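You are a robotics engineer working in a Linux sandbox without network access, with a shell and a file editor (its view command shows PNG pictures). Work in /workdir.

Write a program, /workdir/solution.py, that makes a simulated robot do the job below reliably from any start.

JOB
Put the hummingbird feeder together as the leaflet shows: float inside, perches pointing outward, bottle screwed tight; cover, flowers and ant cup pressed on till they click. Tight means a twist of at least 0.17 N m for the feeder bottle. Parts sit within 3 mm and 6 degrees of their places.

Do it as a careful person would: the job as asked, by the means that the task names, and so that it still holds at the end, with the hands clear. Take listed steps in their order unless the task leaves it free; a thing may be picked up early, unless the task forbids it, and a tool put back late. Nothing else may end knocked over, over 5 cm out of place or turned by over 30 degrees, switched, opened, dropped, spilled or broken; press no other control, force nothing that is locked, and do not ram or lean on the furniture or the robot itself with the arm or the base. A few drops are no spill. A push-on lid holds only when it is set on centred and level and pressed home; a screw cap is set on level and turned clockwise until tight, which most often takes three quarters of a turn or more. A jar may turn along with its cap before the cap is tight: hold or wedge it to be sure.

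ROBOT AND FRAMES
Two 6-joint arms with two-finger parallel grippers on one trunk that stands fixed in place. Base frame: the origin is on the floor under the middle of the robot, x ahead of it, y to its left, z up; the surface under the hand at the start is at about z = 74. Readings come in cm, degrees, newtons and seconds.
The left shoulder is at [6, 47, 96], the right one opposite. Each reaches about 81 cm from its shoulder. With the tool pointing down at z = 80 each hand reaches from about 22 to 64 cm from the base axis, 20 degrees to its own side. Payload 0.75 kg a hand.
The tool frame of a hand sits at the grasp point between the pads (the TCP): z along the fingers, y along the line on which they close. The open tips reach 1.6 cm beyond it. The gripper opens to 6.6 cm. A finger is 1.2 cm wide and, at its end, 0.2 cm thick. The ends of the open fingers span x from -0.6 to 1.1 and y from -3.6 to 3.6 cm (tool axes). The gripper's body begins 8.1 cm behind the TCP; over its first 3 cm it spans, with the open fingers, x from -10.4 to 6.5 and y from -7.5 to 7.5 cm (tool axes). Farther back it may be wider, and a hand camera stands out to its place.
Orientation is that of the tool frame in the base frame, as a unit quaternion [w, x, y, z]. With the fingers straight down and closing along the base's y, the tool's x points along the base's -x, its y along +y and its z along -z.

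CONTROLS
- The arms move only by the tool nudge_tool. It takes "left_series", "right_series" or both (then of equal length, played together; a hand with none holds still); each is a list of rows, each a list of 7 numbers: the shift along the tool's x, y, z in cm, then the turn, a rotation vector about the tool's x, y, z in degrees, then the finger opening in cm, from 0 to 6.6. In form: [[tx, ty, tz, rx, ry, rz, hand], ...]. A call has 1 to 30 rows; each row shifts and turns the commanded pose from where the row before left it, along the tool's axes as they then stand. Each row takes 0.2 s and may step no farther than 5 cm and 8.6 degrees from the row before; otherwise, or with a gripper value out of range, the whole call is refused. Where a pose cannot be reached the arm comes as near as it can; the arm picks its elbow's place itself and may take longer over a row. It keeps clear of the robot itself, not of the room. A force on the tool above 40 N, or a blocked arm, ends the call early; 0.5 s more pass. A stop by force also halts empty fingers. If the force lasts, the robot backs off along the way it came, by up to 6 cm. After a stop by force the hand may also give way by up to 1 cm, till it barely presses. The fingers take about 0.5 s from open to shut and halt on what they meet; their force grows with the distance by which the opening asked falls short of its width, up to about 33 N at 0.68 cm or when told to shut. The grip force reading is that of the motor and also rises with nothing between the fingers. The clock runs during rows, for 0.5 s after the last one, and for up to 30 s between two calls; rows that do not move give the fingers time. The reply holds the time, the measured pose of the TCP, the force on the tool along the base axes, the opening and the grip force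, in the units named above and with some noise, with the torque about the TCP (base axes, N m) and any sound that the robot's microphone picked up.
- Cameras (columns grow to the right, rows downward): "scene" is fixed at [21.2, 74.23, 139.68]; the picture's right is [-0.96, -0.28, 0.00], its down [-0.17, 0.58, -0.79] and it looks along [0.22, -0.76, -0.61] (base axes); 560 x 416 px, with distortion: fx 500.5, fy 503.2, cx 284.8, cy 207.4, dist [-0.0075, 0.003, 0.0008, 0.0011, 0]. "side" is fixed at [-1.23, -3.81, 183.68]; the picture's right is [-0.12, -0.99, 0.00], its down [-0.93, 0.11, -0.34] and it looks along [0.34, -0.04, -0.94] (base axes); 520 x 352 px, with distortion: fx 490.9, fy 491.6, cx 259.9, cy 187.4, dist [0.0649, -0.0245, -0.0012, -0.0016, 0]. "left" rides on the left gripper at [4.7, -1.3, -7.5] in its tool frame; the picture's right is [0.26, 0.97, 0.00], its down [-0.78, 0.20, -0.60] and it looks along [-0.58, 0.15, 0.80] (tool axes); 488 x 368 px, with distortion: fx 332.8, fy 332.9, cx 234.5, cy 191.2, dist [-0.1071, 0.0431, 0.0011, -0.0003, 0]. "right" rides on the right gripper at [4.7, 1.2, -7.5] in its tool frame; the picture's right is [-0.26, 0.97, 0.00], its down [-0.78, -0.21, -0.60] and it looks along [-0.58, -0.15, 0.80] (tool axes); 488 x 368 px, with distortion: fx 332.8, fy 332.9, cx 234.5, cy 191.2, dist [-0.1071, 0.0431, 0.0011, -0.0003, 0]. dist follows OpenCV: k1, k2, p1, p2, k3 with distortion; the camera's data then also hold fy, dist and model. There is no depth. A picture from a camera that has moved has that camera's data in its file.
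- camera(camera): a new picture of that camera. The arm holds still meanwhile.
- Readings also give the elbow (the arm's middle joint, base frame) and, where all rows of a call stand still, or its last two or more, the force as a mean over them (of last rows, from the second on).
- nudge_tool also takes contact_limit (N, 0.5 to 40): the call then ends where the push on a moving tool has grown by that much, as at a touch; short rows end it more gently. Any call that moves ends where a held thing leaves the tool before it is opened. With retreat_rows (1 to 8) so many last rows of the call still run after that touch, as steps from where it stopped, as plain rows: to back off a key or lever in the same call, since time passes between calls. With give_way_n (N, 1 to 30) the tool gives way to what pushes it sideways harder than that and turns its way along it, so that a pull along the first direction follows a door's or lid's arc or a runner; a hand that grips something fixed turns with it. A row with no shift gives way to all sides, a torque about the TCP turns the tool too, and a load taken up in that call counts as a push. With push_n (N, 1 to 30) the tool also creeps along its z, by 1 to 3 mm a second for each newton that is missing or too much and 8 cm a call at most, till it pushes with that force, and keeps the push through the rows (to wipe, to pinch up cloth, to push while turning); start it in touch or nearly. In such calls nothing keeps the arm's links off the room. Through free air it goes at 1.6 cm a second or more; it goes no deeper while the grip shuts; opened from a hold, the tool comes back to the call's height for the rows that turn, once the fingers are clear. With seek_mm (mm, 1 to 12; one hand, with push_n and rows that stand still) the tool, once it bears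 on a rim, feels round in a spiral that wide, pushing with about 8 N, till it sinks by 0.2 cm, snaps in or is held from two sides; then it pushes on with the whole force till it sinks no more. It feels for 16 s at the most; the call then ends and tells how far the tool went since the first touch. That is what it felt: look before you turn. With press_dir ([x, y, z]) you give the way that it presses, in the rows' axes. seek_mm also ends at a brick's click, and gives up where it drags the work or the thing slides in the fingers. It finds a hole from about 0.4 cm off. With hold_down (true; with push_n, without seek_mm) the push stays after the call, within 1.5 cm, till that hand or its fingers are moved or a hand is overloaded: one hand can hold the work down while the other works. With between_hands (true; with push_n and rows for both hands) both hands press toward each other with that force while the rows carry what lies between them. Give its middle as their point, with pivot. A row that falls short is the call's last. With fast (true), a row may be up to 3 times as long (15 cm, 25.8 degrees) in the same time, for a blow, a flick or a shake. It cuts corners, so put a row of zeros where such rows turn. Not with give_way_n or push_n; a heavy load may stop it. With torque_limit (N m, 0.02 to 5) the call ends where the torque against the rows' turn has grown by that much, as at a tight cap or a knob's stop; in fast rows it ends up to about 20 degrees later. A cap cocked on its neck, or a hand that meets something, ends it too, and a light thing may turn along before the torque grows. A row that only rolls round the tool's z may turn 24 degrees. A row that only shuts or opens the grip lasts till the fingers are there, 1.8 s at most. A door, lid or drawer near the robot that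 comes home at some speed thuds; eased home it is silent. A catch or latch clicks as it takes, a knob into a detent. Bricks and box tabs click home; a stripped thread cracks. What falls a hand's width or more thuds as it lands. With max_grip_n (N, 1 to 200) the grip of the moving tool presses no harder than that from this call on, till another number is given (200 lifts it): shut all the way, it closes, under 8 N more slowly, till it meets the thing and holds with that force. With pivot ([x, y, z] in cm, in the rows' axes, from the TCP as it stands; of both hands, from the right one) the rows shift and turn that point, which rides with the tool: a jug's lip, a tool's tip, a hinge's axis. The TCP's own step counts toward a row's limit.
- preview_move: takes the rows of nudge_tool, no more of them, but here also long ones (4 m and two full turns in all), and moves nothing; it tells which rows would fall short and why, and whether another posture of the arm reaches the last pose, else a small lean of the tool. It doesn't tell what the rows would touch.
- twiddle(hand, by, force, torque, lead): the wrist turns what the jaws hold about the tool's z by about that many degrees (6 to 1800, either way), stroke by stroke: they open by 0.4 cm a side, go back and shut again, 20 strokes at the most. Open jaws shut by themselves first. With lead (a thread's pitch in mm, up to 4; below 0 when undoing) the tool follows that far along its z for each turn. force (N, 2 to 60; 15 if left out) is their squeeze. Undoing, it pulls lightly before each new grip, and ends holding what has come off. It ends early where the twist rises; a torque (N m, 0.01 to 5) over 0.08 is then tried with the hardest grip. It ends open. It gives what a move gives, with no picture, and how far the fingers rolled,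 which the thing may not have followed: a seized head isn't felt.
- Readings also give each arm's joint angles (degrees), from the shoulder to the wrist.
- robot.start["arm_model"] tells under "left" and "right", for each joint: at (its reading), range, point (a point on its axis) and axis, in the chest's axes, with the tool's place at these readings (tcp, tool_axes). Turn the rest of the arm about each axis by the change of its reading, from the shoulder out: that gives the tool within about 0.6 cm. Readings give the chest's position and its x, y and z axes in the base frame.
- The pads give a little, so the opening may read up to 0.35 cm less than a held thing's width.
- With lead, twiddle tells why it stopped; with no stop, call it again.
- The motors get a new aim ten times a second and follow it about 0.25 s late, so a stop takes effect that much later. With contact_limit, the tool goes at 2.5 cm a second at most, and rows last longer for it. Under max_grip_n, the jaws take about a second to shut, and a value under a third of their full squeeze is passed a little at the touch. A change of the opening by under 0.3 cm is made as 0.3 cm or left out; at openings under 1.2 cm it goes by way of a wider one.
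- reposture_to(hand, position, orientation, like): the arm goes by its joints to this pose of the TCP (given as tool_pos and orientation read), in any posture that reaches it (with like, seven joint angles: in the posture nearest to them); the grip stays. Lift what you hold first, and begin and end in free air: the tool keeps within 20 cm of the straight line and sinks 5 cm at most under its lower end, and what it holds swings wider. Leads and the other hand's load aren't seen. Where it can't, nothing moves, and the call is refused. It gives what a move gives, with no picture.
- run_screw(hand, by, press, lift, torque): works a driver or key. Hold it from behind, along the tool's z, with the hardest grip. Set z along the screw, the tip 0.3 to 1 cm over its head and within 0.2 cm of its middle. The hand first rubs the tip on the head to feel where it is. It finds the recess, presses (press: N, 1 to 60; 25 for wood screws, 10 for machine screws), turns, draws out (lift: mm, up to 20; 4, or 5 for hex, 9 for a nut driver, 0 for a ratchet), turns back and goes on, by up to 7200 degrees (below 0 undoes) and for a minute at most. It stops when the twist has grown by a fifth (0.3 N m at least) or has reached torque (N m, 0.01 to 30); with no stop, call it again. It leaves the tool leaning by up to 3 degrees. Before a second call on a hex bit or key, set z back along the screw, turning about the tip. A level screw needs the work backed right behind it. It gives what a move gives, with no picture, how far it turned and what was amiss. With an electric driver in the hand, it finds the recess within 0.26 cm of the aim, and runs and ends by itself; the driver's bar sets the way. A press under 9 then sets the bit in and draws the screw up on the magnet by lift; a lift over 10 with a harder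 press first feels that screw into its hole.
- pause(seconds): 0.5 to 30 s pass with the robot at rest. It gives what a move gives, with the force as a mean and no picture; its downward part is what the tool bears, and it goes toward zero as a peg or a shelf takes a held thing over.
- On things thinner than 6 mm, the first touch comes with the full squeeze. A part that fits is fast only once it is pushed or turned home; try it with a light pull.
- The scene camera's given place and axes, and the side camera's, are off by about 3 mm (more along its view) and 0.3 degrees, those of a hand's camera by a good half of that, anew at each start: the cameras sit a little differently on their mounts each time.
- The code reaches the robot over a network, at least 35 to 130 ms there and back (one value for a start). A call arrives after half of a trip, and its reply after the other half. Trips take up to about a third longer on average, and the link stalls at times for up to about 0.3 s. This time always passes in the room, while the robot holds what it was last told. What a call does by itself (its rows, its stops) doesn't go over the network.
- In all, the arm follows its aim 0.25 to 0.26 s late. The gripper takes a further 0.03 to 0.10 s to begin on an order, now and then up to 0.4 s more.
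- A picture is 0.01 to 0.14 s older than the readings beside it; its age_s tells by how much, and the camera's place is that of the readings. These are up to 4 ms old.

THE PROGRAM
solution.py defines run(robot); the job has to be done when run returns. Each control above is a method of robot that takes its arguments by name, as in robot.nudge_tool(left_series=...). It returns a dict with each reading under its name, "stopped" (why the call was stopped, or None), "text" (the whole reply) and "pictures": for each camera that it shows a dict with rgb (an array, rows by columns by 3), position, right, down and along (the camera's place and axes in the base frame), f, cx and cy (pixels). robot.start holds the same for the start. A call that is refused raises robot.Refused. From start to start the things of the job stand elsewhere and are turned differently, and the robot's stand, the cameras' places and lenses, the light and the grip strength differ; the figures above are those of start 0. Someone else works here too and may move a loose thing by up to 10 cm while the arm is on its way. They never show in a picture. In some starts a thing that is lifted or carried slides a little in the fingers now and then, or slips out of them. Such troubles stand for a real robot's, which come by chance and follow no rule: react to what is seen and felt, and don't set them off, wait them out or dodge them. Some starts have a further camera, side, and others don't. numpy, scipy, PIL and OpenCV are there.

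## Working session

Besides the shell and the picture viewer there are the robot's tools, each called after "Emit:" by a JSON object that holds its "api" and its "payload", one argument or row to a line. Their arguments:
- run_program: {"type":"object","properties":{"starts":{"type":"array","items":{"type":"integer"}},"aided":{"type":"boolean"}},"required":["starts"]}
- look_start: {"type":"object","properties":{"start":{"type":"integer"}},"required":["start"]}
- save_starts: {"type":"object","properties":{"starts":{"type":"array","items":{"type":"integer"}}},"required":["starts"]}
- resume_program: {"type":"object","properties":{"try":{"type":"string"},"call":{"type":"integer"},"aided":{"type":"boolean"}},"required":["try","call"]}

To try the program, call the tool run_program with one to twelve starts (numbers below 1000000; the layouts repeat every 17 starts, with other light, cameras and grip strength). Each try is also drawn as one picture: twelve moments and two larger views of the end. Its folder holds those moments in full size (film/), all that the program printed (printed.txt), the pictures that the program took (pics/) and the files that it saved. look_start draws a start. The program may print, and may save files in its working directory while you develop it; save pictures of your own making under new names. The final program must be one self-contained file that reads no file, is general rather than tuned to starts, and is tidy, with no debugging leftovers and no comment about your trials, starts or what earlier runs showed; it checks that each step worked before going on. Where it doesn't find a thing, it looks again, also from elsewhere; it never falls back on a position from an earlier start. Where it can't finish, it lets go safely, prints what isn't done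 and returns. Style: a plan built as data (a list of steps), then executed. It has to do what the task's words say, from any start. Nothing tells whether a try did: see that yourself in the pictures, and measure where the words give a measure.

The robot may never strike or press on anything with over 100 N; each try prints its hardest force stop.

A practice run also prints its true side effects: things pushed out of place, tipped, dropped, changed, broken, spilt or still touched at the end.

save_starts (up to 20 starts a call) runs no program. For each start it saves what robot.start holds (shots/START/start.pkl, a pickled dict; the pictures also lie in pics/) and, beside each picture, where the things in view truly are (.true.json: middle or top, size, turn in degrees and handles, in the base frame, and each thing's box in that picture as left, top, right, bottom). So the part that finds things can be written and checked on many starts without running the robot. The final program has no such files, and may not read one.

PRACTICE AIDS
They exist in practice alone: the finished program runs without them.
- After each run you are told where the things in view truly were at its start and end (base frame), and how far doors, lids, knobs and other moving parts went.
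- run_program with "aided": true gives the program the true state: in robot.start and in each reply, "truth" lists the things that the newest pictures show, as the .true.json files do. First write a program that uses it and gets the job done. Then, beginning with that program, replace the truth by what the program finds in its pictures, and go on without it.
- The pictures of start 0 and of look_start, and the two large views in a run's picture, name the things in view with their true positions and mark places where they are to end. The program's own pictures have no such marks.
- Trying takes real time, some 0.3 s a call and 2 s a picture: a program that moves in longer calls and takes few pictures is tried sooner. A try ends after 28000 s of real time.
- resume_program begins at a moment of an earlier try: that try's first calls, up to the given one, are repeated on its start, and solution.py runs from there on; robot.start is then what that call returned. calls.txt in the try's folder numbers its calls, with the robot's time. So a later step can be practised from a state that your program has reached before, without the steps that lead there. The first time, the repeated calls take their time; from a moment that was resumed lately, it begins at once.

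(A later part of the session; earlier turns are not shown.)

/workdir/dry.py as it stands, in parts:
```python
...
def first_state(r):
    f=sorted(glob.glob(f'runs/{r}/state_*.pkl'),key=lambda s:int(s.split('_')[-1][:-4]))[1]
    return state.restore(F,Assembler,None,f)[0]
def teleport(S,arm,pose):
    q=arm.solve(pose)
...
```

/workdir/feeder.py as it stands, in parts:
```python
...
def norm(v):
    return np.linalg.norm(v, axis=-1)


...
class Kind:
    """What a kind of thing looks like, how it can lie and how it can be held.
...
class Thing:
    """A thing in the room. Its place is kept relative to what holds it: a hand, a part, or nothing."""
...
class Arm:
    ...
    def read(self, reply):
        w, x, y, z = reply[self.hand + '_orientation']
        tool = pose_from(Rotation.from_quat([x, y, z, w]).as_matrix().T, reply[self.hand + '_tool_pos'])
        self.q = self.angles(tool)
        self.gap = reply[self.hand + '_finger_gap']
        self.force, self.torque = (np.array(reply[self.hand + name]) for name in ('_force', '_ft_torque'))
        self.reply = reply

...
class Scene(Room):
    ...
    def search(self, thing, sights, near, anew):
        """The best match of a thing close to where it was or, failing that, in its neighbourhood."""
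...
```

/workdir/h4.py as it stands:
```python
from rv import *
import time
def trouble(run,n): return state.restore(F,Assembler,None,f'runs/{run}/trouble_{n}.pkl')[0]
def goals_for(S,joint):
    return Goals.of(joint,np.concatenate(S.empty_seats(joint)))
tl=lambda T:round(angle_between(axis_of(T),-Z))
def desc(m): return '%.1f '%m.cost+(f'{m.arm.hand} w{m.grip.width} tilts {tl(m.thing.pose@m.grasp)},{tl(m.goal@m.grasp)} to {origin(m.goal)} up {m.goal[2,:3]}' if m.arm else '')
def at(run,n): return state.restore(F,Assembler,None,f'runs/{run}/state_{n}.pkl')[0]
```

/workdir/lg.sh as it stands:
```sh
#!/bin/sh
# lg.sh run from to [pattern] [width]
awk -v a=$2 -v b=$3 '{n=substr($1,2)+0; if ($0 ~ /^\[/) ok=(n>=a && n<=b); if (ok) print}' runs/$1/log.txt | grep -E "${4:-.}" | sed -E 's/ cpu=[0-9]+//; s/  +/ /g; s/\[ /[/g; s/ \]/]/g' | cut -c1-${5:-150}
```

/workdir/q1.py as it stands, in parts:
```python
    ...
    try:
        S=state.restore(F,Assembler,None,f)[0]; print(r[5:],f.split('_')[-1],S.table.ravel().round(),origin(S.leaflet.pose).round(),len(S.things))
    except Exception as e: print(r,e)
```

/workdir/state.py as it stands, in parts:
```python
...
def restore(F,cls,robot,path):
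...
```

```bash
cd /workdir && ./lg.sh 039_start171 440 1040 "STEP|MOVE|PRINT|SINK|STROKE|measure|sits|send|grip" 150
```

```text
[441 t=602] grip right 1.29 [-0.5 0.6 0.5] 33.3
[443 t=604] measure_held perch 1.00/164 [-0.14 0.01 -0.01 -0.4 0.56 0.29] ERR [0.4 0.1 -0.] tilt 37/37
[445 t=610] measure_held perch 0.94/154 [-0.01 0.01 0.01 -0.06 0.03 -0.09] ERR [0.2 -0. -0.] tilt 10/10
[455 t=621] MOVE next_move 2.0 perch left w 1.3 tilts 23 15 from [45.04 4.67 74.58] up [-0.61 -0. 0.79] to [38.77 3.44 76.61] 
[463 t=638] grip left 1.28 [0. 0.4 0.4] 32.9
[465 t=639] measure_held perch 0.94/161 [0.11 -0.06 0.06 1.09 -0.08 0.15] ERR [0.3 0.1 -0.1] tilt 39/38
[467 t=644] measure_held perch 0.95/158 [0.2 -0.11 0.37 6.58 16.5 -1.3] ERR [0.1 0.1 0.3] tilt 19/2
[470 t=647] measure_held perch 0.95/157 [0.01 0.02 0.03 -0.65 0.14 -0.2] ERR [0.1 0.2 0.3] tilt 1/17
[478 t=654] SINK 2.23 snapped 0 0.08,-0.16,2.23/-5,5,14 0.12,-0.19,2.23/-0,1,14 0.15,-0.21,2.22/-2,3,12
[481 t=657] measure_held perch 0.91/151 [-0.01 -0.01 0.02 -0.55 0.19 -0.01] ERR [0. 0.1 0.3] tilt 2/16
[484 t=660] measure_held perch 0.93/155 [0.02 0. 0.02 -0.3 0.22 -0.24] ERR [0. 0.1 0.3] tilt 1/17
[492 t=667] SINK 2.24 snapped 0 0.06,-0.14,2.25/-1,1,15 0.07,-0.12,2.24/-0,1,16 0.08,-0.12,2.24/-0,0,13
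[495 t=669] measure_held perch 0.91/154 [-0.08 0.08 -0.02 0.02 0.93 -0.1] ERR [-0.1 0.1 0.3] tilt 5/18
[498 t=672] measure_held perch 0.95/161 [0.09 -0.13 0.04 -0.29 0.13 -0.34] ERR [-0.1 0.1 0.3] tilt 0/19
[506 t=680] SINK 2.27 snapped 0 0.10,-0.17,2.25/-1,2,16 0.14,-0.23,2.27/-1,1,16 0.15,-0.25,2.27/-0,1,15
[507 t=681] PRINT the perch does not go home
[508 t=682] grip left 1.28 [0.6 -2.2 -1.] 32.8
[511 t=686] measure_held perch 0.96/159 [-0.07 0.04 0.03 -0.14 0.34 0.31] ERR [0.2 0.1 0.5] tilt 38/21
[521 t=697] MOVE next_move 6.2 perch left w 1.3 tilts 2 2 from [47.25 16.13 74.54] up [-0.62 0.01 0.78] to [46.68 19.24 76.03] RELAY
[528 t=709] grip left 1.28 [-0.7 -0.5 0.9] 33.4
[530 t=710] measure_held perch 0.99/66 [0.03 -0.05 0.05 0.48 0.16 0.54] ERR [0.2 0.1 -0.1] tilt 37/38
[532 t=713] measure_held perch 0.99/73 [0.02 0.01 -0.39 -0.55 1.3 0.39] ERR [0.1 0.1 -0.1] tilt 39/39
[542 t=723] MOVE next_move 2.1 perch left w 1.3 tilts 28 10 from [47.06 20. 74.58] up [-0.61 -0. 0.79] to [38.69 3.71 76.57] 
[549 t=730] grip left 1.28 [0.4 0.1 0.8] 32.6
[551 t=731] measure_held perch 0.95/36 [-0.04 -0.02 0.05 0.06 0.71 -0.22] ERR [0.1 -0. -0.] tilt 37/38
[553 t=735] measure_held perch 1.00/37 [0.02 -0.07 0.02 -0.1 0.04 0.28] ERR [0.2 -0. -0.1] tilt 1/2
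[556 t=737] measure_held perch 0.81/30 [0.02 0.02 -0.01 0.5 -0.29 0.44] ERR [0.2 0. -0.1] tilt 1/1
[565 t=746] SINK 1.36 snapped 0 0.00,-0.16,1.79/0,-0,1 -0.15,0.05,1.38/-1,2,0 -0.08,-0.01,1.36/-2,4,6 -0.01,-0.03,1.31/0,-1,2
[576 t=756] SINK 1.37 snapped 0 0.03,0.05,1.84/-0,2,1 -0.09,-0.00,1.73/-1,1,1 0.03,-0.19,1.69/1,-1,1 0.02,-0.24,1.68/-1,1,1 0.03,-0.13,1.49/-1,1,1 -0.
[591 t=770] SINK -0.11 snapped 0 -0.02,0.11,1.42/-1,2,0 0.08,-0.04,1.06/-2,1,0 0.05,-0.03,0.54/-1,-0,1 0.05,0.01,0.29/-2,2,2 0.05,-0.03,-0.01/-0,1,0 0
[597 t=776] sits perch True [0. 0. 0. 0. 0. 0.] share 0.98 pts 55 ERR [0.2 0. 0.1] tilt 0/0
[597 t=776] STEP 13 stand the feeder where the bottle can be screwed in
[597 t=776] MOVE better_site inf
[597 t=776] STEP 14 set the bottle into the neck
[597 t=776] MOVE next_move 7.2 bottle right w 5.2 tilts 45 45 from [54.16 -16.63 76.6] up [-1. -0. -0.] to [32.17 7.35 77.98] 
[605 t=796] grip right 5.05 [-1.1 -0.3 1.] 33.4
[607 t=798] measure_held bottle 0.60/169 [0.08 0.07 0.03 0.23 -0.04 -0.12] ERR [0.2 0.1 0.] tilt 88/90
[610 t=807] measure_held bottle 0.45/116 [-0.07 0.02 0.02 2.91 0.81 1.06] ERR [0.3 -0.5 0.1] tilt 13/14
[614 t=814] measure_held bottle 0.45/114 [0.04 0.02 -0.02 0.51 0.04 0.09] ERR [0.5 -0.5 0.2] tilt 6/10
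[617 t=818] measure_held bottle 0.63/180 [-0.69 1.23 -0.09 4.54 2.95 -0.12] ERR [0.2 0.1 0.1] tilt 5/1
[627 t=827] SINK 1.08 snapped 0 0.05,0.03,1.34/0,-0,1 0.03,0.03,1.10/1,0,7 -0.01,0.20,1.06/1,1,9 -0.07,0.23,1.08/-2,-1,5 -0.09,0.24,1.08/-1,-1,2
[638 t=837] SINK 1.09 snapped 0 -0.12,-0.12,1.30/-2,-3,0 0.10,0.10,1.26/-2,-2,-0 0.05,0.06,1.11/-2,-3,1 0.04,0.10,1.09/1,-0,7 0.01,0.14,1.10/0,0,3
[648 t=846] SINK 1.07 snapped 0 -0.08,0.10,1.08/2,1,8 -0.10,0.08,1.07/-1,-1,4 -0.10,0.08,1.07/0,1,4 -0.10,0.10,1.08/-0,-1,2
[657 t=855] SINK 1.10 snapped 0 0.16,0.11,1.35/-0,-1,-1 0.10,0.33,1.11/-1,-1,8 0.07,0.32,1.11/-0,0,5 0.02,0.34,1.10/1,1,7 0.01,0.35,1.12/-0,0,2
[667 t=864] SINK 1.09 snapped 0 0.14,0.00,1.66/-2,-2,0 0.15,0.05,1.65/-1,-1,-0 0.09,-0.09,1.09/-2,-3,-0 0.19,0.02,1.12/-0,-0,1 0.15,0.07,1.09/1,2,5 0.
[678 t=874] SINK 1.09 snapped 0 -0.11,-0.03,1.19/-1,-1,0 -0.05,0.06,1.10/-3,-4,3 -0.05,0.09,1.10/-1,-2,3 -0.06,0.10,1.09/-2,-3,8 -0.07,0.11,1.06/1,-0,
[687 t=882] SINK 1.10 snapped 0 0.14,0.09,1.46/-2,-2,-0 0.10,0.04,1.29/2,1,0 0.12,0.04,1.13/-2,-3,2 0.10,0.07,1.13/-3,-4,2 0.06,0.19,1.10/-0,-2,8 0.03
[698 t=892] SINK 1.04 snapped 0 0.07,-0.01,1.11/-0,-1,0 0.12,0.06,1.06/-2,-3,0 0.13,0.15,1.06/0,0,0 0.13,0.17,1.04/0,1,4 0.12,0.20,1.05/-0,-1,1
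[702 t=896] measure_held bottle 0.57/146 [0.32 -0.36 0.16 -2.99 -1.8 -0.15] ERR [0.2 0.2 -0.1] tilt 9/15
[705 t=900] measure_held bottle 0.54/152 [-0.01 -0.03 -0.21 0.39 -0.02 0.13] ERR [0.2 0.1 0.1] tilt 0/7
[716 t=910] SINK 0.96 snapped 0 -0.03,-0.01,1.14/-0,0,-0 -0.12,-0.13,1.00/-2,-0,-1 -0.04,-0.05,1.04/0,1,0 -0.08,-0.05,1.02/0,0,-0 -0.05,-0.07,0.96/2,1
[727 t=921] SINK 0.96 snapped 0 0.18,0.16,1.29/-0,-0,-0 0.17,0.09,1.13/0,0,0 0.17,0.06,0.97/-1,-3,3 0.15,0.07,0.97/-1,-2,2 0.12,0.09,0.96/0,0,4 0.11,0
[736 t=929] SINK 0.93 snapped 0 0.20,0.21,1.47/-2,-2,0 -0.05,-0.04,1.20/-2,-3,-1 0.01,-0.00,0.94/1,-0,3 0.02,0.06,0.93/-0,-2,3 0.01,0.10,0.94/0,1,3
[748 t=940] SINK 0.98 snapped 0 -0.01,0.12,1.55/-1,-1,0 -0.05,0.05,1.32/-2,-3,-0 -0.10,0.02,1.11/-2,-1,0 0.11,0.15,0.97/2,0,4 0.07,0.18,0.98/-0,-1,3 0
[759 t=950] SINK 0.83 snapped 0 0.12,0.09,0.99/-1,-0,1 -0.05,0.29,0.83/0,0,7 -0.08,0.37,0.83/-2,-0,4 -0.11,0.38,0.83/1,3,6 -0.12,0.39,0.83/-2,-3,3
[768 t=958] SINK 0.94 snapped 0 -0.16,-0.06,0.98/-2,-3,1 -0.14,-0.02,0.97/-2,-2,2 -0.01,0.08,0.94/-1,-2,4 -0.03,0.10,0.94/1,0,3
[778 t=967] SINK 0.92 snapped 0 -0.00,-0.08,0.97/1,-0,8 -0.03,0.01,0.96/0,-1,7 -0.10,0.14,0.92/2,2,9 -0.16,0.17,0.94/-1,-0,4
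[789 t=977] SINK 0.90 snapped 0 0.16,0.08,1.12/0,1,1 0.11,-0.01,0.92/-2,-3,1 0.12,0.02,0.91/-0,-1,2 0.12,0.02,0.91/-2,-2,2 0.12,0.04,0.90/1,0,6 0.13,0
[793 t=980] measure_held bottle 0.54/129 [0.28 -0.65 0.32 -3.33 -1.14 0.61] ERR [0.3 -0. 0.1] tilt 21/26
[796 t=982] measure_held bottle 0.53/149 [-0.03 0.04 0.02 -0.59 -0.22 0.04] ERR [0.2 -0. 0.] tilt 0/5
[804 t=990] SINK 1.04 snapped 0 0.08,0.07,1.30/0,0,1 0.01,0.02,1.03/-1,-2,1 0.02,0.04,1.02/-2,-4,3 0.04,0.09,1.04/-1,-2,4 0.03,0.14,1.04/-2,-2,3
[814 t=999] SINK 1.03 snapped 0 -0.05,0.03,1.03/2,-1,5 -0.06,0.08,1.03/-2,-3,5 -0.04,0.10,1.03/-0,-2,7 -0.05,0.11,1.03/-1,-1,3
[824 t=1008] SINK 1.10 snapped 0 -0.02,-0.00,1.16/-3,-3,1 0.14,0.36,1.10/1,-0,8 0.12,0.44,1.10/-1,-2,11 0.09,0.43,1.13/-2,-2,3
[838 t=1021] SINK 1.04 snapped 0 0.05,0.03,1.28/-1,-2,-1 0.04,0.04,1.27/-2,-2,1 0.04,0.04,1.25/-2,-2,-0 0.06,0.04,1.13/0,-1,0 0.05,0.03,1.04/0,-2,2 0.
[848 t=1030] SINK 1.10 snapped 0 0.12,0.05,1.30/1,0,1 0.10,-0.01,1.10/-2,-3,2 0.15,0.14,1.09/0,0,4 0.16,0.19,1.10/-2,-1,4 0.16,0.20,1.10/-3,-3,2
[858 t=1040] SINK 1.00 snapped 0 -0.11,-0.01,1.58/-3,-3,0 -0.15,-0.01,1.58/-2,-2,-1 -0.05,0.04,1.54/0,-0,0 -0.13,-0.12,1.02/-2,-2,0 -0.15,-0.08,1.00/-
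[869 t=1050] SINK 1.04 snapped 0 0.06,0.20,1.25/-1,-1,-1 0.06,0.18,1.25/-0,-1,-0 0.00,0.09,1.07/-1,-1,1 -0.02,0.10,1.06/-1,-1,3 0.01,0.10,1.04/-2,-2,6
[879 t=1059] SINK 1.15 snapped 0 0.16,0.08,1.11/-0,-2,2 0.16,0.13,1.11/1,-2,3 0.15,0.17,1.15/-0,-1,7 0.13,0.22,1.15/1,1,3
[881 t=1060] PRINT the bottle does not go home
[882 t=1061] grip right 5.02 [0.3 1.1 -1.3] 31.7
[886 t=1071] measure_held bottle 0.61/174 [0.04 0.03 0.05 0.1 0.08 -0.37] ERR [0.3 0.1 -0.] tilt 90/95
[892 t=1078] MOVE next_move 6.4 bottle right w 5.2 tilts 42 45 from [49.54 -26.1 76.75] up [-1. -0. 0.05] to [32.26 7.26 77.95] 
[899 t=1085] grip right 5.02 [-1.8 0. 0.6] 32.8
[901 t=1087] measure_held bottle 0.55/216 [-0.02 0.08 0.03 0.84 -0.28 -0.04] ERR [0.3 -0. 0.1] tilt 89/90
[904 t=1095] measure_held bottle 0.48/167 [0.01 0.04 0.03 -0.41 -0.32 0.13] ERR [0.3 -0. 0.] tilt 9/9
[908 t=1102] measure_held bottle 0.51/173 [0.06 0.16 -0.5 0.11 -0.08 -0.17] ERR [0.3 0. 0.1] tilt 4/4
[911 t=1105] measure_held bottle 0.46/172 [-0.04 0.01 0.02 0.79 -0.01 -0.26] ERR [0.2 -0. 0.1] tilt 1/0
[923 t=1117] SINK 0.03 snapped 0 0.05,0.04,1.14/-1,-2,-1 -0.02,0.02,0.81/-2,-2,0 -0.00,0.03,0.43/-2,-3,1 -0.01,0.11,0.26/-1,-0,0 0.06,0.12,0.11/-1,-2,
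[929 t=1124] sits bottle True [0. 0. 0. 0. 0. 0.] share 0.86 pts 114 ERR [0.2 0. 0.1] tilt 0/0
[929 t=1124] STEP 15 screw the bottle tight
[937 t=1141] grip left 5.05 [-0.2 0.3 -0.1] 33.0
[943 t=1152] STROKE 288 0.00 z 83.40
[947 t=1162] grip left 5.04 [1.9 -2.8 -0.8] 32.8
[953 t=1173] STROKE 288 0.00 z 83.29
[958 t=1184] grip left 5.04 [0.6 -0.2 0.3] 33.1
[964 t=1197] STROKE 288 0.00 z 83.31
[968 t=1207] grip left 5.03 [2.4 -2.9 -0.4] 32.8
[972 t=1211] send left 24 {'torque_limit': 0.12} gap 5.03 F [-0.8, 1.4, -0.2] T [-0.18, 0.03, -0.06] {'stopped': 'stopped in row 4 (left hand): the to
[979 t=1218] STROKE 30 0.23 z 83.47
[980 t=1220] STEP 16 press the ant cup on
[982 t=1222] MOVE next_move 3.1 ant cup right w 4.6 tilts 15 15 from [42.29 -13.67 74.93] up [0. -0. 1.] to [32.38 7.52 88.88] 
[991 t=1240] grip right 4.48 [-0.9 -0.5 0.] 33.1
[993 t=1241] measure_held ant cup 0.88/139 [0.02 0.06 0.02 0.37 0.1 0.35] ERR [0.2 0.1 0.1] tilt 0/0
[995 t=1245] measure_held ant cup 0.74/109 [0.04 0.01 -0.02 0.11 -0.22 0.08] ERR [0.2 -0. 0.1] tilt 1/1
[999 t=1253] measure_held ant cup 0.82/100 [-0.04 -0.05 0. -0.09 -0.12 0.15] ERR [0.2 0. 0.1] tilt 5/5
[1003 t=1260] measure_held ant cup 0.86/135 [-0.01 0.03 0.01 -0.02 0.02 0.34] ERR [0.2 0. 0.1] tilt 2/2
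[1007 t=1268] measure_held ant cup 0.79/95 [-0.01 0. 0.02 0.07 0.02 -0.01] ERR [0.2 -0.1 0.1] tilt 5/4
[1012 t=1276] measure_held ant cup 0.78/89 [0.02 0.01 -0. 0.15 -0.35 0.06] ERR [0.2 0. 0.1] tilt 0/0
[1025 t=1290] SINK 0.19 snapped 1 -0.11,0.05,1.31/-0,0,1 -0.06,0.07,1.18/1,1,1 -0.03,0.09,1.04/-0,-0,1 -0.06,-0.04,0.74/0,1,2 -0.01,0.05,0.59/-4,-5,-1
[1028 t=1293] STEP 17 check the perches
[1032 t=1303] sits perch True [0. 0. 0. 0. 0. -0.] share 0.72 pts 68 ERR [0.3 0.1 0.1] tilt 0/0
[1033 t=1303] sits perch True [0. 0. 0. 0. 0. 0.] share 0.81 pts 78 ERR [0.2 -0. 0.1] tilt 0/0
[1034 t=1303] sits perch None [0. 0. 0. -0. 0. 0.] share 0.97 pts 152 ERR [0.2 0.1 0.1] tilt 0/0
[1036 t=1308] sits perch True [0. 0. 0. 0. 0. -0.] share 0.76 pts 69 ERR [0.2 0.1 0.] tilt 0/0
[1037 t=1308] sits perch True [0. 0. 0. 0. 0. -0.] share 0.84 pts 84 ERR [0.2 -0. 0.1] tilt 0/0
[1037 t=1308] STEP 18 check that the catches have held
[1037 t=1308] STEP 19 take the hands away
```

```bash
cd /workdir && pkill -f dry.py; python - <<'E'
s=open('dry.py').read()
s=s.replace("    return state.restore(F,Assembler,None,f)[0]\n","""    S=state.restore(F,Assembler,None,f)[0]
    S.furniture[1]=Thing(Kind('trunk',None,[box((-30,18.5),(-64,64),(0,83.6))]+[a.shoulder+box((-8,8),(-8,8),(-20,7)) for a in S.arms]),np.eye(4))
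    return S
""")
open('dry.py','w').write(s)
E
(python dry.py 033_start45 030_start31 030_start34 030_start35 030_start36 030_start37 030_start39 030_start41 > scratch/dry_f1.txt 2>&1 &) ; python dry.py 030_start42 030_start46 033_start32 033_start33 033_start38 033_start40 033_start43 033_start44 033_start47 > scratch/dry_f2.txt 2>&1; cat scratch/dry_f?.txt; echo; cat scratch/dry_e?.txt | cut -c1-40,150-
```

```text
033_start45 base 39,2 floL0/0 covL7/7 floR0/0 floL0/0 floL0/0 floL7/7 [-11 R 8/7 ->50,-46] perR28/10 perR28/10 perR23/15 botR53/38> perR38/10> perR23/15 botR45/45 screw44 antR0/0 detours [] 43s
030_start31 base 38,4 floL0/0 covL0/0 floL0/0 floL0/0 floL0/0 floL0/0 perR28/10 perR33/5 perR2/2> perL23/15 perR2/20> perL23/15 botR15/15 screw53 antR15/15 detours [] 34s
030_start34 base 46,-6 floR45/33> floR0/0 covL30/30 [-9 L 30/30 ->40,23] floL0/0 floL0/0 floL0/0 floL0/0 [-23 L 30/30 ->44,-8] perR23/15 perR23/15 perR18/20 perL8/8> perR23/15 botR0/0 screw55 antR0/0 detours [] 43s
030_start35 base 44,11 floL0/0 covL0/0 floL0/0 floL0/0 floL0/0 floL0/0 [-17 L 0/0 ->32,7] perL28/10 perL8/8> perL28/10 perR17/17> perL28/10 perR3/25> perL23/15 botR45/45 screw48 antR15/15 detours [] 37s
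030_start36 base 39,5 floL0/0 covL0/0 [-11 L 0/0 ->32,-0] floL0/0 floL0/0 floL0/0 floL0/0 perR28/10 perR2/2> perR28/10 perR2/2> perR28/10 perR7/7> perR28/10 botR45/45 screw53 antR0/0 detours [] 37s
030_start37 base 28,12 floL7/7 covL7/7 floL0/0 floL0/0 floL0/0 floL0/0 [-42 L 0/0 ->32,10] perR33/5 perR3/25> perL28/10 perR8/30> perL28/10 perR26/26> perL23/15 botR15/15 screw46 antR15/15 detours [] 48s
030_start39 base 53,8 floL15/15 covL15/15 [-19 L 15/15 ->54,55] floL7/8 floL0/0 floL8/8 floL0/0 perL23/15 perR2/2> perL28/10 perR2/2> perL28/10 perR38/42> perL28/10 botR45/45> botL38/53 screw49 antR0/0> antL0/0 detours [] 49s
030_start41 base 46,9 floL0/0 covL0/0 floL0/0 floL0/0 floL7/8 floL7/8 [-12 R 38/37 ->54,-44] perR28/10 perR28/10 perL2/2> perR23/15 perL35/30> perR28/10 botR38/53 screw48 antR0/0 detours [] 36s
030_start42 base 41,2 floL0/0 covL0/0 [-13 L 0/0 ->35,2] floL0/0 floL0/0 floL0/0 floL37/45> floL45/23 perR23/15 perR28/10 perL15/15> perL28/10 perR30/38> perR40/36> perR28/10 botR45/45 screw54 antR8/7 detours [] 46s
030_start46 base 50,1 floL22/22 covL22/22 [-24 L 22/23 ->39,8] floL7/8 floL0/0 floL0/0 floL0/0 perL23/15 perR38/0 perR2/2> perL28/10 perR52/30> perL28/10 botR40/52 screw51 antR21/30> antL23/23> antL0/0 detours [] 37s
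033_start32 base 40,10 floL0/0 covL0/0 [-6 L 0/0 ->33,1] floL0/0 floL0/0 floL0/0 floL0/0 perR33/5 perL2/2> perL23/15 perR12/12> perR28/10 perR17/17> perR43/44> perL33/5 botL45/45 screw53 antR0/0 detours [] 40s
033_start33 base 30,14 floL7/7 covL7/7 floL0/0 floL0/0 floL0/0 floL8/7 [-56 R 23/22 ->48,-37] perR33/5 perR28/10 perR12/12> perR28/10 perL43/44> perR23/15 botR0/0> botR45/45 screw43 antR0/0 detours [] 36s
033_start38 base 44,-4 floL22/22 covL15/15 [-13 R 7/8 ->38,3] floL0/0 floL0/0 floL0/0 floL7/8 [-39 L 8/8 ->37,-3] perR18/20 perR28/10 perL2/2> perR28/10 perR2/2> perR28/10 botR0/0 screw54 antR0/0 detours [] 54s
033_start40 base 36,-3 floL7/7 covL7/7 floL0/0 floL23/22 floL7/7 floL7/7 perR23/15 perR2/2> perR28/10 perR12/12> perR28/10 perR7/7> perR28/10 botR37/52 screw54 antR15/15> antR0/0 detours [] 36s
033_start43 base 40,20 floL0/0 covL0/0 floL0/0 floL0/0 floL0/0 floL30/30 perL28/10 perL38/0 perR38/42> perL23/15 perR30/38> perR40/36> perL33/5 botL7/7 screw43 antR7/7> antL0/0 detours [] 50s
033_start44 base 44,-4 floL22/23 covL15/15 [-13 R 7/7 ->41,-7] floR23/22 floL15/15 floL30/30 floL38/38 perR28/10 perR23/15 perR38/0 perR12/12> perR28/10 botR45/45 screw53 antR38/21> antR0/0 detours [] 29s
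033_start47 base 30,1 floL0/0 covL0/0 floL7/7 floL0/0 floL0/0 floL38/45> floL38/30 [-37 R 0/0 ->48,-48] perR28/10 perR38/0 perR33/5 perR15/15> perR28/10 botR7/8> botR38/53 screw42 antR12/12> antR51/45> antR0/0 detours [9, 10] 59s

033_start45 base 39,2 floL0/0 covL7/7 fl/15 botR45/45 screw44 antR0/0 detours [] 51s
030_start31 base 38,4 floL0/0 covL0/0 flR15/15 detours [] 39s
030_start34 base 46,-6 floR45/33> floR0/rR18/20 perL8/8> perR23/15 botR0/0 screw55 antR0/0 detours [] 46s
030_start35 base 44,11 floL0/0 covL0/0 f perL23/15 botR45/45 screw48 antR15/15 detours [] 44s
030_start36 base 39,5 floL0/0 covL0/0 [-rR28/10 botR45/45 screw53 antR0/0 detours [] 39s
030_start37 base 28,12 floL7/7 covL7/7 f> perL23/15 botR15/15 screw46 antR15/15 detours [] 50s
030_start39 base 53,8 floL15/15 covL15/18/42> perL28/10 botR45/45> botL38/53 screw49 antR0/0> antL0/0 detours [] 50s
030_start41 base 46,9 floL0/0 covL0/0 fl/10 botR38/53 screw48 antR0/0 detours [] 36s
030_start42 base 41,2 floL0/0 covL0/0 [-/38> perR40/36> perR28/10 botR45/45 screw54 antR8/7 detours [] 52s
030_start46 base 50,1 floL22/22 covL22/28/10 botR40/52 screw51 antR21/30> antL23/23> antL0/0 detours [] 40s
033_start32 base 40,10 floL0/0 covL0/0 [perR43/44> perL33/5 botL45/45 screw53 antR0/0 detours [] 41s
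033_start33 base 30,14 floL7/7 covL7/7 f23/15 botR0/0> botR45/45 screw43 antR0/0 detours [] 40s
033_start38 base 44,-4 floL22/22 covL15//10 perR2/2> perR28/10 botR0/0 screw54 antR0/0 detours [] 56s
033_start40 base 36,-3 floL7/7 covL7/7 f52 screw54 antR15/15> antR0/0 detours [] 36s
033_start43 base 40,20 floL0/0 covL0/0 f/7 screw43 antR7/7> antL0/0 detours [] 52s
033_start44 base 44,-4 floL22/23 covL15//10 botR45/45 screw53 antR38/21> antR0/0 detours [] 29s
033_start47 base 30,1 floL0/0 covL0/0 fl/10 botR7/8> botR38/53 screw42 antR12/12> antR51/45> antR0/0 detours [9, 10] 62s
```

```bash
cd /workdir && cat > m5.py <<'E'
import glob,re
import numpy as np
for f in sorted(glob.glob('runs/03[5-9]_start*/log.txt')+glob.glob('runs/04[6-9]_start*/log.txt')+glob.glob('runs/05*_start*/log.txt')):
    L=open(f).read().split('\n')
    for i,l in enumerate(L):
        m=re.search(r'measure_held (\w+ ?\w*) ([\d.]+)/(\d+) \[([^\]]*)\].*ERR \[([^\]]*)\] tilt (\d+)/([\d.]+)',l)
        if m:
            t=np.array(m.group(4).split(),float)
            if np.linalg.norm(t[:3])>.6 or np.linalg.norm(t[3:])>6:
                nxt=[]
                for x in L[i+1:]:
                    if 'STEP' in x or 'MOVE' in x or 'PRINT' in x: end=x.split('] ')[1][:40]; break
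                    if 'SINK' in x: nxt.append(x.split('SINK ')[1][:4])
                print(f[5:17],l.split()[0],m.group(1),m.group(2),'%.1fcm %.0fdeg'%(np.linalg.norm(t[:3]),np.linalg.norm(t[3:])),'tilt',m.group(6),m.group(7),'sinks',len(nxt),end)
E
python m5.py
```

```text
035_start124 [270 flower 0.96 0.4cm 11deg tilt 11 16 sinks 10 STEP 5 press flower 2 on
035_start124 [557 flower 0.90 0.6cm 8deg tilt 8 8 sinks 2 PRINT   the flower does not go home
036_start124 [123 cover 0.83 0.6cm 2deg tilt 13 13 sinks 1 STEP 3 stand the feeder where the flower
036_start132 [516 bottle 0.71 0.7cm 4deg tilt 86 85 sinks 0 MOVE next_move 8.3 bottle right w 5.2 ti
036_start133 [310 flower 0.81 0.6cm 2deg tilt 2 2 sinks 4 STEP 8 stand the feeder where the other 
036_start134 [347 perch 0.70 0.2cm 15deg tilt 15 1 sinks 9 STEP 10 set perch 2 in, pointing outward
036_start134 [435 perch 1.00 0.2cm 16deg tilt 15 16 sinks 1 STEP 10 set perch 2 in, pointing outward
037_start144 [443 perch 0.98 0.8cm 10deg tilt 28 36 sinks 0 MOVE next_move 1.8 perch left w 1.3 tilt
037_start147 [306 perch 0.98 0.9cm 26deg tilt 9 10 sinks 24 PRINT   the perch does not go home
037_start148 [494 perch 0.99 0.7cm 2deg tilt 62 62 sinks 0 MOVE next_move 2.6 perch left w 1.3 tilt
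037_start148 [723 bottle 0.61 1.1cm 10deg tilt 101 99 sinks 0 MOVE next_move 7.3 bottle right w 5.2 ti
037_start148 [745 bottle 0.63 2.4cm 16deg tilt 112 110 sinks 0 PRINT   the right arm has nowhere to loo
038_start148 [483 perch 1.00 0.7cm 4deg tilt 4 6 sinks 1 STEP 13 stand the feeder where the bottl
038_start158 [530 perch 0.97 0.8cm 6deg tilt 33 36 sinks 0 MOVE next_move 1.9 perch left w 1.3 tilt
038_start161 [538 perch 1.00 0.7cm 4deg tilt 34 37 sinks 0 MOVE next_move 1.8 perch left w 1.3 tilt
038_start166 [349 perch 0.80 0.2cm 13deg tilt 13 0 sinks 9 STEP 11 set perch 3 in, pointing outward
038_start166 [435 perch 1.00 0.1cm 14deg tilt 12 12 sinks 1 STEP 11 set perch 3 in, pointing outward
038_start166 [531 perch 0.99 0.7cm 6deg tilt 31 35 sinks 0 MOVE next_move 2.0 perch right w 1.3 til
039_start169 [120 cover 0.71 2.1cm 2deg tilt 3 4 sinks 0 PRINT   the left arm was stopped: stoppe
039_start169 [416 perch 0.96 0.5cm 6deg tilt 8 6 sinks 1 STEP 12 set perch 4 in, pointing outward
039_start171 [467 perch 0.95 0.4cm 18deg tilt 19 2 sinks 3 PRINT   the perch does not go home
039_start171 [617 bottle 0.63 1.4cm 5deg tilt 5 1 sinks 24 PRINT   the bottle does not go home
039_start171 [793 bottle 0.54 0.8cm 4deg tilt 21 26 sinks 8 PRINT   the bottle does not go home
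039_start173 [149 flower 0.81 0.9cm 5deg tilt 5 0 sinks 2 STEP 5 press flower 2 on
039_start173 [172 flower 0.87 1.0cm 6deg tilt 4 4 sinks 1 STEP 5 press flower 2 on
```

```bash
cd /workdir && ls && cat solution.py && cat build.sh && wc -l src/*.py feeder.py
```

```text
__pycache__
a.txt
b.txt
build.sh
c1.py
cal1.py
cal2.py
cal_004_start13.pkl
cl.py
cov.py
data.py
dev.py
drop.py
dry.py
e1.py
e2.py
e3.py
e4.py
e5.py
e6.py
ed.py
ex.py
exp.py
fake.py
feeder.py
fr1.py
fr2.py
fr3.py
g1.py
g2.py
g3.py
geo.py
h1.py
h2.py
h3.py
h4.py
j1.py
j10.py
j11.py
j12.py
j13.py
j14.py
j15.py
j16.py
j17.py
j18.py
j19.py
j2.py
j20.py
j21.py
j3.py
j4.py
j5.py
j6.py
j7.py
j8.py
j9.py
k1.py
k10.py
k11.py
k12.py
k13.py
k14.py
k15.py
k16.py
k17.py
k2.py
k3.py
k4.py
k5.py
k6.py
k7.py
k8.py
k9.py
lg.sh
lib.py
m1.py
m2.py
m3.py
m4.py
m5.py
mix.py
mont.py
o1.py
o2.py
o3.py
o4.py
o5.py
o6.py
o7.py
o8.py
olddry.py
ov.py
p1.py
pics
plot.py
q1.py
q2.py
q3.py
q4.py
rp.py
runs
rv.py
scratch
sets.pkl
sh1.py
sh2.py
shots
solution.py
src
st2.py
start0
state.py
stats.py
t1.py
tools_up.py
variant.json
view
vis.py
xl.sh
import sys; sys.path.insert(0,'/workdir')
from exp import *
def run(robot): full(robot)
#!/bin/sh
cd /workdir; python - <<'P'
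import glob
open('feeder.py','w').write('\n\n\n'.join(open(f).read().strip('\n') for f in sorted(glob.glob('src/*.py')))+'\n')
P
python -c "import feeder" && wc -l feeder.py
   145 src/00_geometry.py
   192 src/10_parts.py
   249 src/20_arm.py
   209 src/30_vision.py
   206 src/35_recognition.py
    50 src/40_calibration.py
   148 src/50_room.py
   242 src/60_scene.py
   304 src/70_planner.py
   204 src/80_skills.py
   248 src/90_assembly.py
  2217 feeder.py
  4414 total
```

```bash
cd /workdir && cat exp.py && ls runs | tail -30 && df -h /workdir | tail -1
```

```text
"""helpers for experiments on the robot"""
import os; os.environ['OMP_NUM_THREADS']=os.environ['OPENBLAS_NUM_THREADS']='1'
import sys; sys.path.insert(0,'/workdir')
from dev import *
import feeder as F, state, traceback
from feeder import *
def show(v,g=.7): return np.uint8(np.clip(255*(np.maximum(v.image,0)/255)**g,0,255)).copy()
def overlay(im,v,pose,solids,col=(0,255,255)):
    p,n=v.outline(pose,solids)
    for x,y in project(v.lens,p):
        if 0<=y<im.shape[0]-1 and 0<=x<im.shape[1]-1: im[int(round(y)),int(round(x))]=col
def instrument(cls,P):
    """log calls of the main methods; save overlays of each picture with the state after it was used"""
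    os.makedirs('ov',exist_ok=True); last=[]
    def draw(S):
        if last:
            v,n=last[0]; im=show(v)
            for t in S.things:
                if t.kind not in BLOCKS and norm(t.centre-origin(v.camera))<45 and apply(inv(v.camera),t.centre)[0,2]>3:
                    pose=v.arm.tool(v.q)@inv(v.arm.pose)@t.pose if t.is_on(v.arm) else t.pose
                    for sol in [t.kind.solids]+list(t.kind.patches.values()): overlay(im,v,pose,sol,(255,0,255) if t.is_on(v.arm) else (0,255,255))
            cv2.imwrite('ov/%03d.png'%n,im[...,::-1])
    def err(th):
        name={'feeder':'base'}.get(th.kind.name,th.kind.name); ts=[t for t in P.truth or [] if NAMES.get(t['name'])==name]
        if not ts: return ''
        c=apply(th.pose,np.array({'perch':[1.4,0,-.75],'bottle':[0,0,6.35],'ant cup':[0,0,1.9],'base':[0,0,1.3]}.get(name,th.kind.looks.centre)))[0]
        t=min(ts,key=lambda t:norm(c-t['centre'])); return 'ERR %s tilt %.0f/%s'%((c-t['centre']).round(1),angle_between(axis_of(th.pose),Z),t['tilt'])
    def wrap(name):
        f=getattr(cls,name)
        def g(S,*a,**k):
            th=next((x for x in a if isinstance(x,Thing)),None); before=th.pose if th else None
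            r=f(S,*a,**k)
            if name=='photograph': last[:]=[(r,P.n)]; draw(S)
            elif name=='search': F.SCORE='score %.2f share %.2f pts %d'%(r.score,r.share,r.points)
            elif name in('next_move','better_site','clearing'):
                m=r; tl=lambda T:round(angle_between(axis_of(T),-Z))
                P.note('MOVE',name,'%.1f'%m.cost,*((m.thing.kind.name,m.arm.hand,'w',m.grip.width,'tilts',tl(m.thing.pose@m.grasp),tl(m.goal@m.grasp),'from',m.thing.centre,'up',m.thing.pose[2,:3],'to',origin(m.goal),'RELAY' if m.rest is not None else '') if m.arm else ()))
            else:
                P.note(name,th.kind.name,r if name in('locate','sits') else '%.2f/%d'%(r.share,r.points),twist_to(before,th.pose),F.SCORE if name=='locate' else F.LAST if name=='sits' else '',err(th)); draw(S)
            return r
        setattr(cls,name,g)
    for n in ('photograph','locate','measure_held','sits','search','next_move','better_site','clearing'): wrap(n)
    F.SCORE=F.LAST=''; ofit=F.fit
    def fit(*a,**k):
        m=ofit(*a,**k); F.LAST='share %.2f pts %d'%(m.share,m.points); return m
    F.fit=fit
    osink=cls.sink; oaim=Arm.aim_at; trace=[]
    def aim_at(s,aim):
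        oaim(s,aim)
        if trace: trace.append('%.2f,%.2f,%.2f/%.0f,%.0f,%.0f'%(*(-s.miss(trace[0])),*s.force))
    Arm.aim_at=aim_at
    def sink(arm,home,joint):
        trace[:]=[home]
        try: r=osink(arm,home,joint); P.note('SINK %.2f snapped %d'%r,' '.join(trace[1:])); return r
        finally: trace.clear()
    cls.sink=staticmethod(sink); ostroke=cls.stroke
    def stroke(S,arm):
        r=ostroke(S,arm); P.note('STROKE %.0f %.2f z %.2f'%(*r,arm.pose[2,3])); return r
    cls.stroke=stroke; ogrip=Arm.grip
    def grip(s,o):
        ogrip(s,o)
        if o==0: P.note('grip',s.hand,s.gap,s.force,s.reply[s.hand+'_grasp_force'])
    Arm.grip=grip
    osend=Arm.send
    def send(s,rows,**k):
        r=osend(s,rows,**k)
        odd={a:b for a,b in r.items() if not a.startswith(('left_','right_','chest','left joints allow','right joints allow')) and a not in('text','pictures','clock','truth','stops so far') and not a.startswith('stopped in') and b is not None}
        if odd and odd!={'heard':'snap'}: P.note('  send',s.hand,len(rows),{a:(np.round(b,2) if a=='press_dir' else b) for a,b in k.items()},'gap',s.gap,'F',r[s.hand+'_force'],'T',r[s.hand+'_ft_torque'],odd)
        return r
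    Arm.send=send
def rel(S,thing):
    """thing in the feeder's frame"""
    T=inv(S.feeder.pose)@thing.pose; return np.r_[origin(T),rotvec(T)]
def checkpoint(S,P,name,extra=None):
    state.save(F,S,f'state_{P.n}.pkl',extra); P.note('CHECKPOINT',name,P.n)

def resumed(cls,P,run,n):
    S,extra=state.restore(F,cls,P,f'/workdir/runs/{run}/state_{n}.pkl'); P.n=n; return S,extra

def full(robot,resume=None,first=None):
    """the plan with checkpoints; resume=(run,call)"""
    P=Proxy(robot); instrument(Assembler,P); S,i0=(None if resume else Assembler(P)),0
    if resume: S,i0=resumed(Assembler,P,*resume)
    def pr(*a): P.note('PRINT',*a)
    F.print=pr; count=[]; osucc=F.succeeds
    def succeeds(robot,action,*a):
        r=osucc(robot,action,*a)
        if not r:
            state.save(F,S,f'trouble_{P.n}.pkl',i); count.append(i)
            if count.count(i)>3 or P.clock>1500: raise RuntimeError('enough')
        return r
    F.succeeds=succeeds
    try:
        for i,step in list(enumerate(PLAN))[i0 if first is None else first:]:
            P.note('STEP',i,step.name); state.save(F,S,f'state_{P.n}.pkl',i)
            if not carry_out(P,S,step): P.note('FAILED'); print('FAILED',step.name); carry_out(P,S,PLAN[-1]); return
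            if i==0: P.note('found',[(t.kind.name[:3],*t.centre[:2].round().tolist()) for t in S.things])
        P.note('DONE'); print('done')
    except Exception: P.note(traceback.format_exc()); print('CRASH',PLAN[i].name,traceback.format_exc()[-60:])
038_start148
038_start153
038_start154
038_start155
038_start156
038_start157
038_start158
038_start159
038_start160
038_start161
038_start162
038_start166
039_start162
039_start163
039_start164
039_start165
039_start167
039_start168
039_start169
039_start170
039_start171
039_start172
039_start173
039_start174
040_start164
041_start164
042_start164
043_start164
044_start162
045_start162
/dev/vda        252G   11G   71G  14% /
```

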